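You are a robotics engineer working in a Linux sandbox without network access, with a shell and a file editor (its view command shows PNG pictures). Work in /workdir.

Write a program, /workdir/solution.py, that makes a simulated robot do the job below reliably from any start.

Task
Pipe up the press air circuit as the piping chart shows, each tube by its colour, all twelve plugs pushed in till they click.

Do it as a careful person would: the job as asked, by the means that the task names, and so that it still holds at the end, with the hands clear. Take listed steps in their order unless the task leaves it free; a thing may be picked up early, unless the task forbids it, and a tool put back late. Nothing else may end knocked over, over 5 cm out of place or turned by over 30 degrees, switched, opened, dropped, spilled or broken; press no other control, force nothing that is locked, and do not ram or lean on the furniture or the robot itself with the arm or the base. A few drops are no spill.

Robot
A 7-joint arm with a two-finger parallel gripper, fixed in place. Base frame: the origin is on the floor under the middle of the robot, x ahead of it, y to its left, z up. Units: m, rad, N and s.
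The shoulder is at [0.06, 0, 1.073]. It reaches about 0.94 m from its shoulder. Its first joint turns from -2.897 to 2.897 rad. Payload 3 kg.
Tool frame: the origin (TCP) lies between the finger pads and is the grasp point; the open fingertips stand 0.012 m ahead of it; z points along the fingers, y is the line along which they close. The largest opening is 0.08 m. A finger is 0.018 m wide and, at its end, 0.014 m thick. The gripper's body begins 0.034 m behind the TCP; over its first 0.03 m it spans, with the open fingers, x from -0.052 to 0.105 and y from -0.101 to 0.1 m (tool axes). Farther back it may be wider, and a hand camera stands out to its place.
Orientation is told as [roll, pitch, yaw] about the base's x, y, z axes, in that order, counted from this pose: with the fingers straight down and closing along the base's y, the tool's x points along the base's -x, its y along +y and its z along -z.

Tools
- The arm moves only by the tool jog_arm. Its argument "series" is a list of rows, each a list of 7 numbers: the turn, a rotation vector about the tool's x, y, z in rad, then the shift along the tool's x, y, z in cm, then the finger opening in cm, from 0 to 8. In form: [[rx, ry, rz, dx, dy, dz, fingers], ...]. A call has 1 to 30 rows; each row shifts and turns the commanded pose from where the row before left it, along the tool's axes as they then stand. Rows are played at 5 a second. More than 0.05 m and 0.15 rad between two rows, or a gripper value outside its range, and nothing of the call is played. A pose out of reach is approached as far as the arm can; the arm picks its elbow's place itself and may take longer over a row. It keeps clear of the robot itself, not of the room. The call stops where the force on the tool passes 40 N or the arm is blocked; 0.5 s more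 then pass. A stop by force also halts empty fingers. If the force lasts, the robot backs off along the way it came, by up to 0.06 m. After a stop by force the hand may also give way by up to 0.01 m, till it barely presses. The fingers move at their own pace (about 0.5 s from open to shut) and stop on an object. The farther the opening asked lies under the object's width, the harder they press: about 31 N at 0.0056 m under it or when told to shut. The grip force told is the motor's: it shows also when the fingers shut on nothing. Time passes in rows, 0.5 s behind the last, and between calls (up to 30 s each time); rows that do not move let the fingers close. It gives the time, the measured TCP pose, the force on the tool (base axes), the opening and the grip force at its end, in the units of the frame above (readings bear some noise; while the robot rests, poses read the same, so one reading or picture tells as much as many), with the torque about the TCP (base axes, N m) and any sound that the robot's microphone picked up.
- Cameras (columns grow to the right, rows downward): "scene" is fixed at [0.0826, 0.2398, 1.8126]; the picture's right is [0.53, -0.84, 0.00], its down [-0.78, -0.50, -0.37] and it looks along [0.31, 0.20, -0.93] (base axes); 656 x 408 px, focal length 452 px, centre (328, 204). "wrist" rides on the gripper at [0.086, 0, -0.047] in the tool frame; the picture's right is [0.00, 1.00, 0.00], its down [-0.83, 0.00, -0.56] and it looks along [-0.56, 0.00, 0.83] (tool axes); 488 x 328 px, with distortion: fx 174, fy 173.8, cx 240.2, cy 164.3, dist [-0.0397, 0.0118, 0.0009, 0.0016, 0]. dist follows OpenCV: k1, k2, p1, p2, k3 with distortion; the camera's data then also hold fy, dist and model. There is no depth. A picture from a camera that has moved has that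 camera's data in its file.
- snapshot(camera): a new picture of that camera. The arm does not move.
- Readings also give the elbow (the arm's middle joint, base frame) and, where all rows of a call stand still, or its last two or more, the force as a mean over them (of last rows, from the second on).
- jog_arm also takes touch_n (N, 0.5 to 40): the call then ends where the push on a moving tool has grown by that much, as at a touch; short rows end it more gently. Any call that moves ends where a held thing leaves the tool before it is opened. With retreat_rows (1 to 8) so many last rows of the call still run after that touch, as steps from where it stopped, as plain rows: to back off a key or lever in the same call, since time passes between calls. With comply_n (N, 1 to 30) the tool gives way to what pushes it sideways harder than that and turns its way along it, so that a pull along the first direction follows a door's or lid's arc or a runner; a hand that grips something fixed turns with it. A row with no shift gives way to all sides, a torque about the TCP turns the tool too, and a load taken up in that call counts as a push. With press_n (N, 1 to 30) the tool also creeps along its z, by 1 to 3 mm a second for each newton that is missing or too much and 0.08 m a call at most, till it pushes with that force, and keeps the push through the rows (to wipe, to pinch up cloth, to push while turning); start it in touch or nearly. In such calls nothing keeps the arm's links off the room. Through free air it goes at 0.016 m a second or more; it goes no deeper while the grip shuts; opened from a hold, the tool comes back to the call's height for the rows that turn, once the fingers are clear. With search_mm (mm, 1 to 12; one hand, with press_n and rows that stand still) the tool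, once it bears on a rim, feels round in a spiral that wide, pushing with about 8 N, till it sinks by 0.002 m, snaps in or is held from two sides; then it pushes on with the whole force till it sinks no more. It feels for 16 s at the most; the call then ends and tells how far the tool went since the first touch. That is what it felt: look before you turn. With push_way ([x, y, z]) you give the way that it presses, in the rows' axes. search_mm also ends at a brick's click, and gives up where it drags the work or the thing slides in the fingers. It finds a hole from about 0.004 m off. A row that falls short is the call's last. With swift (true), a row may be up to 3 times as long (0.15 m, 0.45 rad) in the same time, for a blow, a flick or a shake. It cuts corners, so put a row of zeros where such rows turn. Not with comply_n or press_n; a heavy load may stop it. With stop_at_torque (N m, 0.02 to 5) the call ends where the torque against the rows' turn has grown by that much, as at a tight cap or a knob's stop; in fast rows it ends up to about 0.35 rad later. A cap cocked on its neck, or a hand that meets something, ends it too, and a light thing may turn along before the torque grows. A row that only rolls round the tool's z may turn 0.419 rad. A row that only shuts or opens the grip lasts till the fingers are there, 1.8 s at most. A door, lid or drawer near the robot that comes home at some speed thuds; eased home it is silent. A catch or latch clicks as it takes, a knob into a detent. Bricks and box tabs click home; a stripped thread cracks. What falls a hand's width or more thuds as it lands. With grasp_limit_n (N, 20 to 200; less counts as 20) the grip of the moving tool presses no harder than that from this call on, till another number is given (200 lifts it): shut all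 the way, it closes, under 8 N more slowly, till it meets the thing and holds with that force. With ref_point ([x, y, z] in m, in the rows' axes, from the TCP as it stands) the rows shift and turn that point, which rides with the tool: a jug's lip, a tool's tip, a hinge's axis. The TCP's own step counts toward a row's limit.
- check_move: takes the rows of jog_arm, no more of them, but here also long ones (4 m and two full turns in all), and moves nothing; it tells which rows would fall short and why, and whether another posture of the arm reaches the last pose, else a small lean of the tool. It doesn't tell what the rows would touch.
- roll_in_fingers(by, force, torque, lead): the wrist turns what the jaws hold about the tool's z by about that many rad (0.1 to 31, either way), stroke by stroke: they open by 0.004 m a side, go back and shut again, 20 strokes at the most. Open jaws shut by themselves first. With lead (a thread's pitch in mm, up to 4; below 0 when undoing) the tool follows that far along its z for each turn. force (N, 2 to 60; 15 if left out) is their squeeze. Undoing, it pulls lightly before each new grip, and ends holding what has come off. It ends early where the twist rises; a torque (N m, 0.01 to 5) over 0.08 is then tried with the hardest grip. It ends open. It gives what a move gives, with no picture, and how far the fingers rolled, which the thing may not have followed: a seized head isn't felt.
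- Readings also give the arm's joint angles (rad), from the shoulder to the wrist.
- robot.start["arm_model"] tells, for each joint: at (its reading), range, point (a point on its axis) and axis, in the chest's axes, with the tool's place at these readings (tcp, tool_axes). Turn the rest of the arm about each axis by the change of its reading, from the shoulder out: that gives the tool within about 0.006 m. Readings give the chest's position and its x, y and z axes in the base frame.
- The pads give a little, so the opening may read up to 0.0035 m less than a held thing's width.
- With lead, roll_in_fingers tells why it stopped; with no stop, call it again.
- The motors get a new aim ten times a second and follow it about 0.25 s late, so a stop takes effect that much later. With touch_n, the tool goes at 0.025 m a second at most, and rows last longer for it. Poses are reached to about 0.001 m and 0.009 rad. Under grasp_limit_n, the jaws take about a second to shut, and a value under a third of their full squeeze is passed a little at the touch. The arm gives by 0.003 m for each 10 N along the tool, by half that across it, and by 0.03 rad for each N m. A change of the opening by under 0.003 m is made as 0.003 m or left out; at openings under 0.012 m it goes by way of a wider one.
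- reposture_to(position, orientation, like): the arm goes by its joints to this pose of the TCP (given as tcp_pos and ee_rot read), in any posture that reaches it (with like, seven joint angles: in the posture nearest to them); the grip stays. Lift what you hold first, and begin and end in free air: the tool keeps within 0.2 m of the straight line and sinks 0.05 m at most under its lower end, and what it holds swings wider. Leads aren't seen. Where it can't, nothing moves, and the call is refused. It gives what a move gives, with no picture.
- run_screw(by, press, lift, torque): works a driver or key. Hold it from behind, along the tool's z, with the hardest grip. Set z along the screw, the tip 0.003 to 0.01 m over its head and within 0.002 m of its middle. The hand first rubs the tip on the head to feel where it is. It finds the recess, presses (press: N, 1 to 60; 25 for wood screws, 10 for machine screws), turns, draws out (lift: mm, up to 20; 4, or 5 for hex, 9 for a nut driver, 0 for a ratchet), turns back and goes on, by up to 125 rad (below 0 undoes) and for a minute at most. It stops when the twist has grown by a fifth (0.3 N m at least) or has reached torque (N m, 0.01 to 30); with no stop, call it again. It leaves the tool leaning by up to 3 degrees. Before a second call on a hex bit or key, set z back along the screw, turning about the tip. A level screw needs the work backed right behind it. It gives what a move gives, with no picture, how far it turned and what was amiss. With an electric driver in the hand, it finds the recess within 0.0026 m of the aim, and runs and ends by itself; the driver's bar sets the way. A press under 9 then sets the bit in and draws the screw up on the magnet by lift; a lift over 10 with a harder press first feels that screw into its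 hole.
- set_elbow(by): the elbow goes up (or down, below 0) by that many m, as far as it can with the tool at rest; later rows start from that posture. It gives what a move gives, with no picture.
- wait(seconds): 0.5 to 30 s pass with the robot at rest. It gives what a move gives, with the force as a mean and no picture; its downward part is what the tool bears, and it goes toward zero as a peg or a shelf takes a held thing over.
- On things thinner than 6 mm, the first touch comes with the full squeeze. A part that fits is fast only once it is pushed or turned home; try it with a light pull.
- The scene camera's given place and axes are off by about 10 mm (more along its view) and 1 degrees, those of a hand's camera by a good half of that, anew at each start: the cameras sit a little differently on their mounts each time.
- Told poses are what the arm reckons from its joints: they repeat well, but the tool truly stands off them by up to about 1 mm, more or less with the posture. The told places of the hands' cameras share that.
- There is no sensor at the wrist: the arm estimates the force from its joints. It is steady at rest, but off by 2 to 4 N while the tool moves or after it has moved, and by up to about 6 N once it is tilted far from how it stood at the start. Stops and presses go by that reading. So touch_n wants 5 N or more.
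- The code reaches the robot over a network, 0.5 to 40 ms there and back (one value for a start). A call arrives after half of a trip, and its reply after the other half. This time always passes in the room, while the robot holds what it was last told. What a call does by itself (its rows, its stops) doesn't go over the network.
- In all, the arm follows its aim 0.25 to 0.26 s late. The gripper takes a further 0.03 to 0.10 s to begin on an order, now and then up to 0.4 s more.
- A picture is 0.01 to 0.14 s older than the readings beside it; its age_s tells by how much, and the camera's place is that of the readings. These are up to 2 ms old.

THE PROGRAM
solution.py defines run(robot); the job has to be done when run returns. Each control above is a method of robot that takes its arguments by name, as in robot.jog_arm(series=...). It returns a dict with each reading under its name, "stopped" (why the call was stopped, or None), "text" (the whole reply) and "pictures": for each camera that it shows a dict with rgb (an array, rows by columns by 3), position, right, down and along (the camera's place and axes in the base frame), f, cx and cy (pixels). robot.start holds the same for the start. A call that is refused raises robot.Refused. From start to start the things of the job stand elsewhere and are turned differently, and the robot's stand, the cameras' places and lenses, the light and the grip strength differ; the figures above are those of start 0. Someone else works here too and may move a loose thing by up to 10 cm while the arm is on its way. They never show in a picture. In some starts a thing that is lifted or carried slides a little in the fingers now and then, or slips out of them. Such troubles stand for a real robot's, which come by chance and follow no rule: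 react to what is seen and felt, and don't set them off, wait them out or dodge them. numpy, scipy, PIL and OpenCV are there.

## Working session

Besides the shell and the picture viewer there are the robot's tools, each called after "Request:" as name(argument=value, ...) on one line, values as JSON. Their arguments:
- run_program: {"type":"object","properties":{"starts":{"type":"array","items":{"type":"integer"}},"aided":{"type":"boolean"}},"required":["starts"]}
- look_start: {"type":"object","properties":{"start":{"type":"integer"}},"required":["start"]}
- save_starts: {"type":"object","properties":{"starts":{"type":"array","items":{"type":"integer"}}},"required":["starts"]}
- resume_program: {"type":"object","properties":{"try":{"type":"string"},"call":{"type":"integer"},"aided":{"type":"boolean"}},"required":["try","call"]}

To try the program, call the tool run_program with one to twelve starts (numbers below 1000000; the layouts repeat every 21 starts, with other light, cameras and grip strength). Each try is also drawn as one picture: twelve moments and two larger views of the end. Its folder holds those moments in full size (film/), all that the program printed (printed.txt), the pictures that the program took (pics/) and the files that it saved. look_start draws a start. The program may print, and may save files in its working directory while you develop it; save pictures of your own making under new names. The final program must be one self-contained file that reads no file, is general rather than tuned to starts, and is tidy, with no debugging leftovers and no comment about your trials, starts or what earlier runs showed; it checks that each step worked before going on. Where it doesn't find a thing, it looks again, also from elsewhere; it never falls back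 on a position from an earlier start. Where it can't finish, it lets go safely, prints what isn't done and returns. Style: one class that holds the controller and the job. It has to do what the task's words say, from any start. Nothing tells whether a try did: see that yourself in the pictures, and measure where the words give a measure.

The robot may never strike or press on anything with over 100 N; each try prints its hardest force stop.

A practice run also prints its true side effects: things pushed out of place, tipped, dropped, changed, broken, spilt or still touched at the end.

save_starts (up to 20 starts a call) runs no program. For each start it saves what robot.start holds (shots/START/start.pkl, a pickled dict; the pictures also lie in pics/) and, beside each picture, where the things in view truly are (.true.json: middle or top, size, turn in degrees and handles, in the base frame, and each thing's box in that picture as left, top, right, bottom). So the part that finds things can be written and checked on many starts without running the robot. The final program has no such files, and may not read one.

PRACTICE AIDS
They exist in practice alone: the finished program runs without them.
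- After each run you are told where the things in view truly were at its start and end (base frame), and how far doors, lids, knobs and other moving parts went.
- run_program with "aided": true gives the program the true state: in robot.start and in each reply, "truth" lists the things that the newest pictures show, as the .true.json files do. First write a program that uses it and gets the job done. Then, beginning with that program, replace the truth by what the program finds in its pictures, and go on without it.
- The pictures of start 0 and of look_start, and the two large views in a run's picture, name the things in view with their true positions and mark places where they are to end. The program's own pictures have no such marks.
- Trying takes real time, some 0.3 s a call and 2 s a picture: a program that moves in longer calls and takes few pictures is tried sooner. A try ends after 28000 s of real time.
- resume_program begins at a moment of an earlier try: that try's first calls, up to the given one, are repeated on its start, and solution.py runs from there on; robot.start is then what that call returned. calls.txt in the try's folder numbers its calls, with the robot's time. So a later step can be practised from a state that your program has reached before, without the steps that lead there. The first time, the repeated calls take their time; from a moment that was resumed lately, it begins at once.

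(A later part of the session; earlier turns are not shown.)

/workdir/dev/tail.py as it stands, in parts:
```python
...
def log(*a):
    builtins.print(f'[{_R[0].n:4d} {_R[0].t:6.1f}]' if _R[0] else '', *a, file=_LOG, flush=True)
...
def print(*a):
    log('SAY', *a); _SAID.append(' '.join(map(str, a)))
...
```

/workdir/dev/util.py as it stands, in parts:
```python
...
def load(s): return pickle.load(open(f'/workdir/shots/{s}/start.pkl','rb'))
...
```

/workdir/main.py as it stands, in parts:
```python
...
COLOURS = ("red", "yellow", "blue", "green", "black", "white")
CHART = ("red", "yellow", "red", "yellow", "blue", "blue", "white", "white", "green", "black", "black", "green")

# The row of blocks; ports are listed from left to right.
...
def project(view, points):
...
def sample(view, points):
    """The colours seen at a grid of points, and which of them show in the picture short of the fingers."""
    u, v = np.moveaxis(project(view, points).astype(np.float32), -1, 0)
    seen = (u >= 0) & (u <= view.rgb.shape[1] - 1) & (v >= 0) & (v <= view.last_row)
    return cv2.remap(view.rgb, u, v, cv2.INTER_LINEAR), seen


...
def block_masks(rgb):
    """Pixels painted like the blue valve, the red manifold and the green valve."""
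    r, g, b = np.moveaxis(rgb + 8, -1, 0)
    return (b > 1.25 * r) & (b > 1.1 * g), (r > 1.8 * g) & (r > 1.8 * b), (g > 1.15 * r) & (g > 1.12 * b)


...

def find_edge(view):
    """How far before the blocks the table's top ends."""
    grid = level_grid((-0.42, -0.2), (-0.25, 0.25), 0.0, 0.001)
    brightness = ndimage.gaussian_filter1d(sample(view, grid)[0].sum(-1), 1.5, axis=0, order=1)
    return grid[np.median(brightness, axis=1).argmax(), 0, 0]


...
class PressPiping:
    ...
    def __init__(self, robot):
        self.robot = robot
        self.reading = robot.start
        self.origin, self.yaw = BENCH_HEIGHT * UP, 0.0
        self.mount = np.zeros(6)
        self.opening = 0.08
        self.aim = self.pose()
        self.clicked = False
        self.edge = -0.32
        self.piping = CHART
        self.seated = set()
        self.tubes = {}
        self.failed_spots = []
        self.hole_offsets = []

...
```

View /workdir/v/a.png

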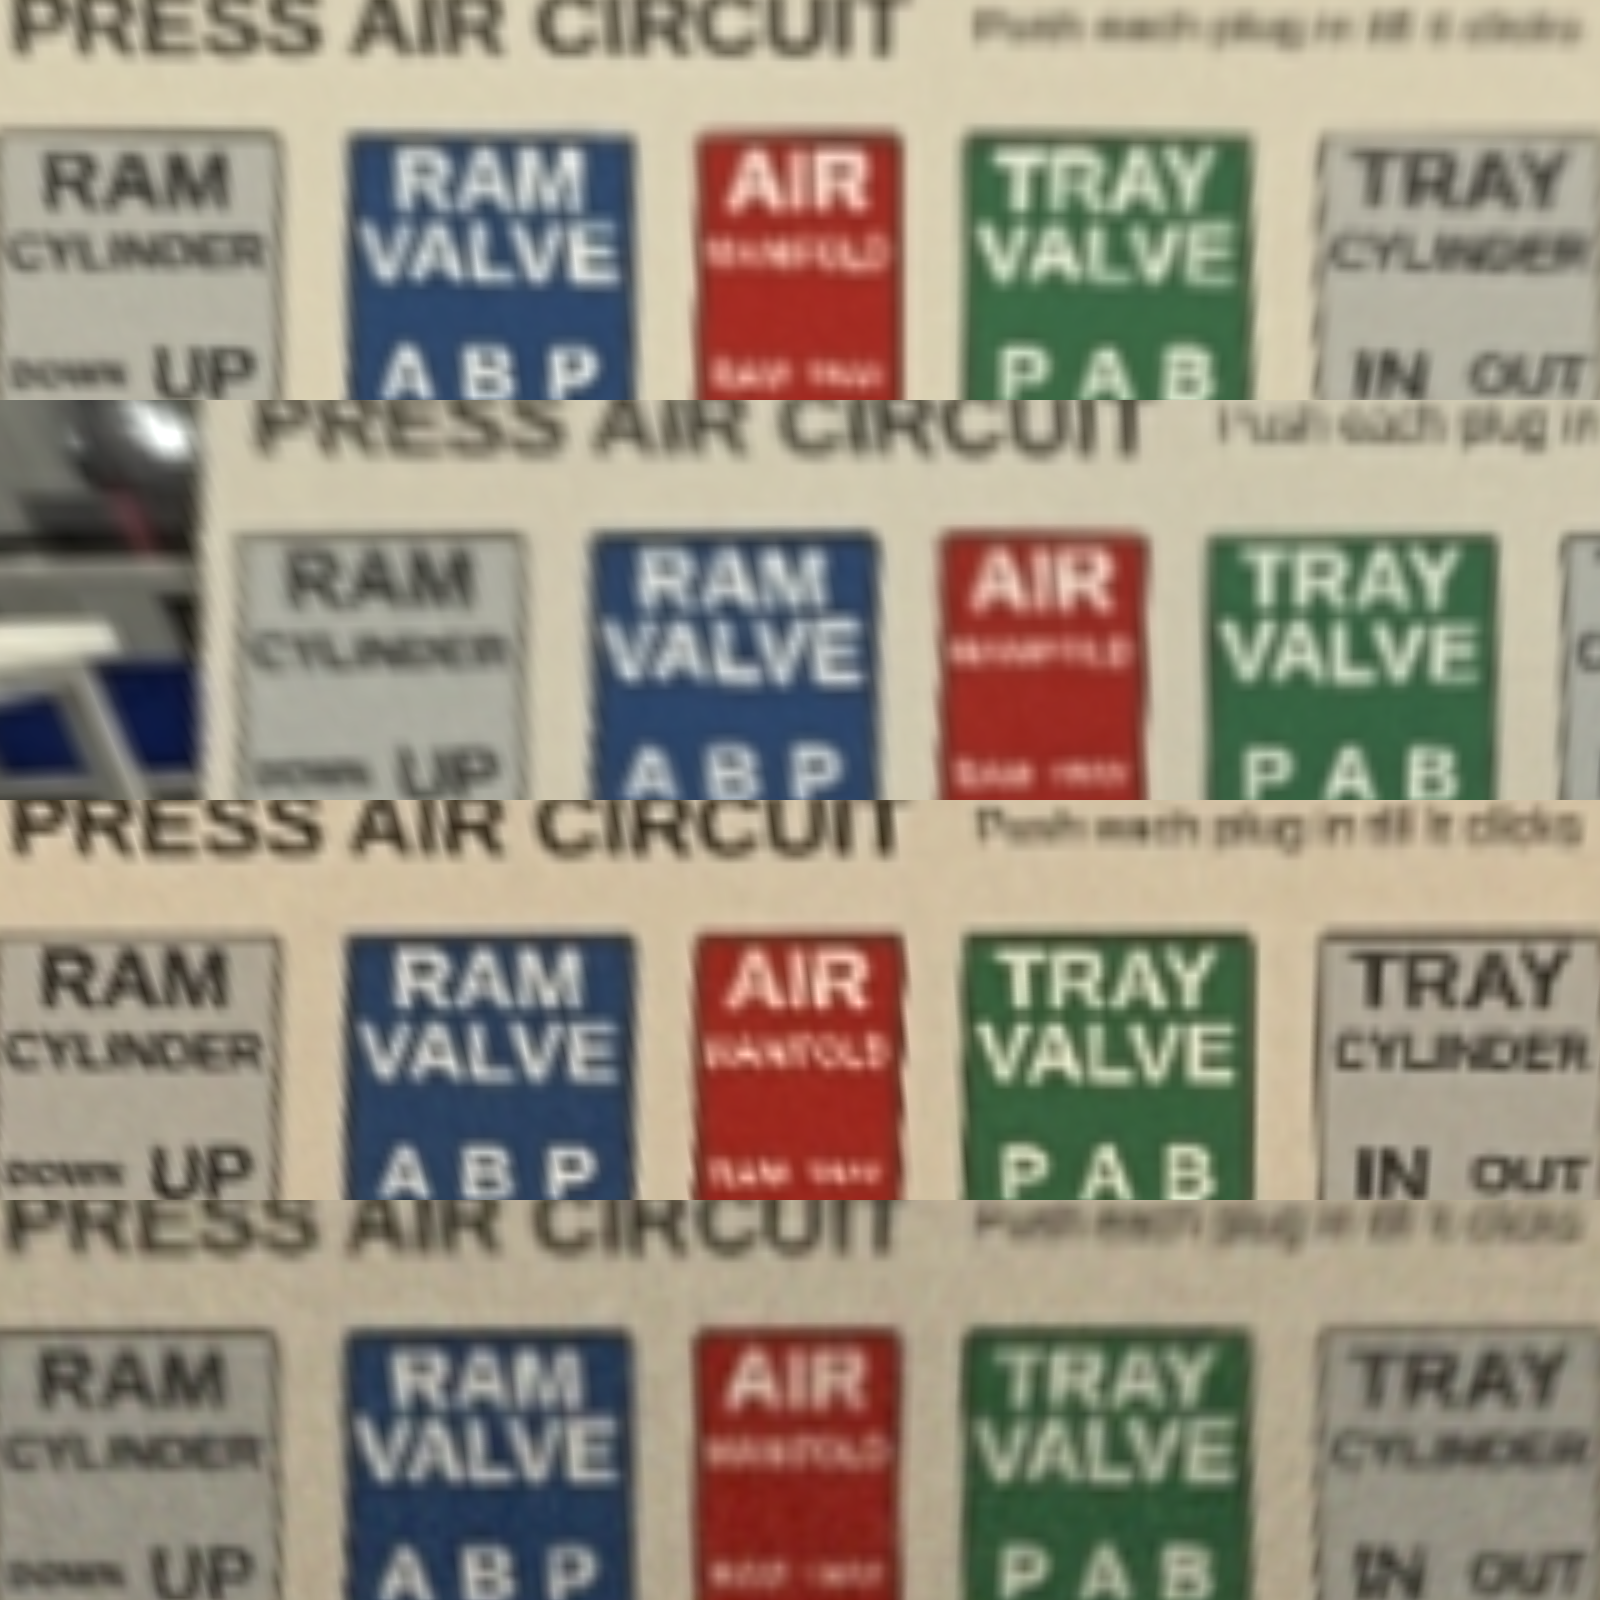

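```bash
cd /workdir && python - <<'E'
s=open('main.py').read()
def rep(a,b):
    global s
    assert a in s,a
    s=s.replace(a,b)
rep('''CHART = ("red", "yellow", "red", "yellow", "blue", "blue", "white", "white", "green", "black", "black", "green")
''','''
# The chart leans back behind the row. It is measured to the right and up from the foot of its middle box.
CHART_LEAN = np.radians(30)
CHART_Z = 0.148
CHART_BOXES = ((-0.113, -0.041), (-0.026, 0.026), (0.041, 0.113))
CHART_BOX_HEIGHT = 0.087
CHART_PORTS = np.array([-0.183, -0.148, -0.099, -0.077, -0.055, -0.013, 0.013, 0.055, 0.077, 0.099, 0.148, 0.183])
CHART_INKS = np.array([[0.75, 0.25, 0.25], [0.9, 0.8, 0.35], [0.3, 0.5, 0.85],
                       [0.3, 0.6, 0.45], [0.2, 0.2, 0.2], [0.9, 0.9, 0.95]])
''')
rep("def find_edge(",'''def chart_points(place, right, up):
    """Points of the chart; its place is [x, y, heading], and many places may be given at once."""
    x, y, heading = np.moveaxis(np.array(place, float)[..., None, :], -1, 0)
    flat = x + 1j * y + (up * np.sin(CHART_LEAN) - 1j * right) * np.exp(1j * heading)
    return np.stack([flat.real, flat.imag, np.broadcast_to(CHART_Z + up * np.cos(CHART_LEAN), flat.shape)], -1)


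def read_chart(view):
    """The colour of the line drawn to each port; None unless the chart shows clearly."""
    paints = cv2.GaussianBlur(np.dstack(block_masks(view.rgb)).astype(np.float32), (0, 0), 1.0)
    rises = np.linspace(0.008, CHART_BOX_HEIGHT - 0.004, 8)
    probes = np.array([(side + way * 0.002 * sign, up, box, sign) for box, sides in enumerate(CHART_BOXES)
                       for side, way in zip(sides, (1, -1)) for sign in (1, -1) for up in rises])

    def scores(places):
        u, v = np.moveaxis(project(view, chart_points(places, probes[:, 0], probes[:, 1])), -1, 0)
        seen = ndimage.map_coordinates(paints, [v, u, np.broadcast_to(probes[:, 2], u.shape)], order=1)
        return 2 * np.mean(seen * probes[:, 3], -1)

    places = np.mgrid[0.12:0.33:0.01, -0.3:0.3:0.004, -0.4:0.41:0.1].reshape(3, -1).T
    place = places[scores(places).argmax()]
    for zoom in (1.0, 0.5, 0.25):
        places = place + zoom * np.mgrid[-5:6, -5:6, -5:6].reshape(3, -1).T * [0.003, 0.001, 0.025]
        place = places[scores(places).argmax()]
    right, up = np.meshgrid(np.linspace(-0.001, 0.001, 3), np.linspace(-0.016, -0.009, 5))
    lines = np.array([sample(view, chart_points([place], port + right.ravel(), up.ravel()))[0].mean((0, 1))
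                      for port in CHART_PORTS])
    paper = np.median(sample(view, chart_points([place], np.linspace(-0.19, 0.19, 50), -0.125))[0][0], 0)
    view.debug = place, scores([place])[0], lines / paper
    tints = np.log((lines + 5) / (paper + 5))[:, None] - np.log(CHART_INKS)
    inks = np.linalg.norm(tints - 0.4 * tints.mean(-1, keepdims=True), axis=-1).argmin(1)
    if scores([place])[0] < 0.3 or np.any(np.bincount(inks, minlength=6) != 2):
        return None
    return tuple(COLOURS[ink] for ink in inks)


def find_edge(''')
rep("self.piping = CHART","self.piping = None")
open('main.py','w').write(s)
E
cat > t3.py <<'E'
from main import *
import pickle,glob,sys,time
np.set_printoptions(suppress=True,precision=3,linewidth=200)
rows=[];A=[]
for f in sorted(sum([glob.glob(f'runs/{a}*/chart*.pkl') for a in sys.argv[1:]],[])):
    d=pickle.load(open(f,'rb'))
    for v in d['views'][-2:]:
        v.rgb=v.rgb.astype(np.float32); t=time.time(); r=read_chart(v); p,sc,l=v.debug; A.append(l)
        print(f[5:16],p,round(sc,2),r and ''.join(c[0] if c!='black' else 'k' for c in r),round(time.time()-t,1))
        u,w=np.meshgrid(np.arange(-0.2,0.2,0.00025),np.arange(0.012,-0.025,-0.00025))
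        im=np.clip(sample(v,chart_points([p],u.ravel(),w.ravel()).reshape(*u.shape,3))[0][...,::-1]*1.2,0,255).astype(np.uint8).copy()
        for q in CHART_PORTS: cv2.rectangle(im,(int((q+0.199)*4000),84),(int((q+0.201)*4000),112),(255,0,255))
        rows.append(im)
cv2.imwrite('v/a.png',np.vstack(rows[:8])); print(np.c_[np.mean(A,0),np.std(A,0)])
E
python t3.py 015
```

```text
015_start0/ [0.215 0.012 0.1  ] 0.54 ryrybbwwgkkg 0.8
015_start0/ [0.217 0.011 0.1  ] 0.52 ryrybbwwgkkg 0.5
015_start1/ [ 0.202 -0.058 -0.181] 0.53 ryrybbwwgkkg 0.5
015_start1/ [ 0.205 -0.059 -0.188] 0.55 None 0.4
015_start4/ [0.209 0.072 0.081] 0.55 ryrybbwwgkkg 0.7
015_start4/ [0.21  0.073 0.075] 0.55 ryrybbwwgkkg 0.4
015_start8/ [ 0.224 -0.04   0.031] 0.5 ryrybbwwgkkg 0.4
015_start8/ [ 0.225 -0.041  0.031] 0.51 ryrybbwwgkkg 0.4
[[0.719 0.326 0.303 0.032 0.054 0.058]
 [0.88  0.778 0.38  0.031 0.031 0.044]
 [0.721 0.271 0.248 0.018 0.021 0.02 ]
 [0.946 0.832 0.368 0.032 0.028 0.025]
 [0.332 0.491 0.795 0.023 0.021 0.028]
 [0.32  0.489 0.815 0.033 0.03  0.038]
 [1.018 1.039 1.079 0.047 0.046 0.046]
 [0.888 0.901 0.919 0.03  0.034 0.037]
 [0.298 0.575 0.385 0.014 0.014 0.015]
 [0.209 0.207 0.188 0.012 0.012 0.019]
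 [0.22  0.215 0.196 0.017 0.019 0.023]
 [0.293 0.564 0.378 0.012 0.028 0.014]]
```

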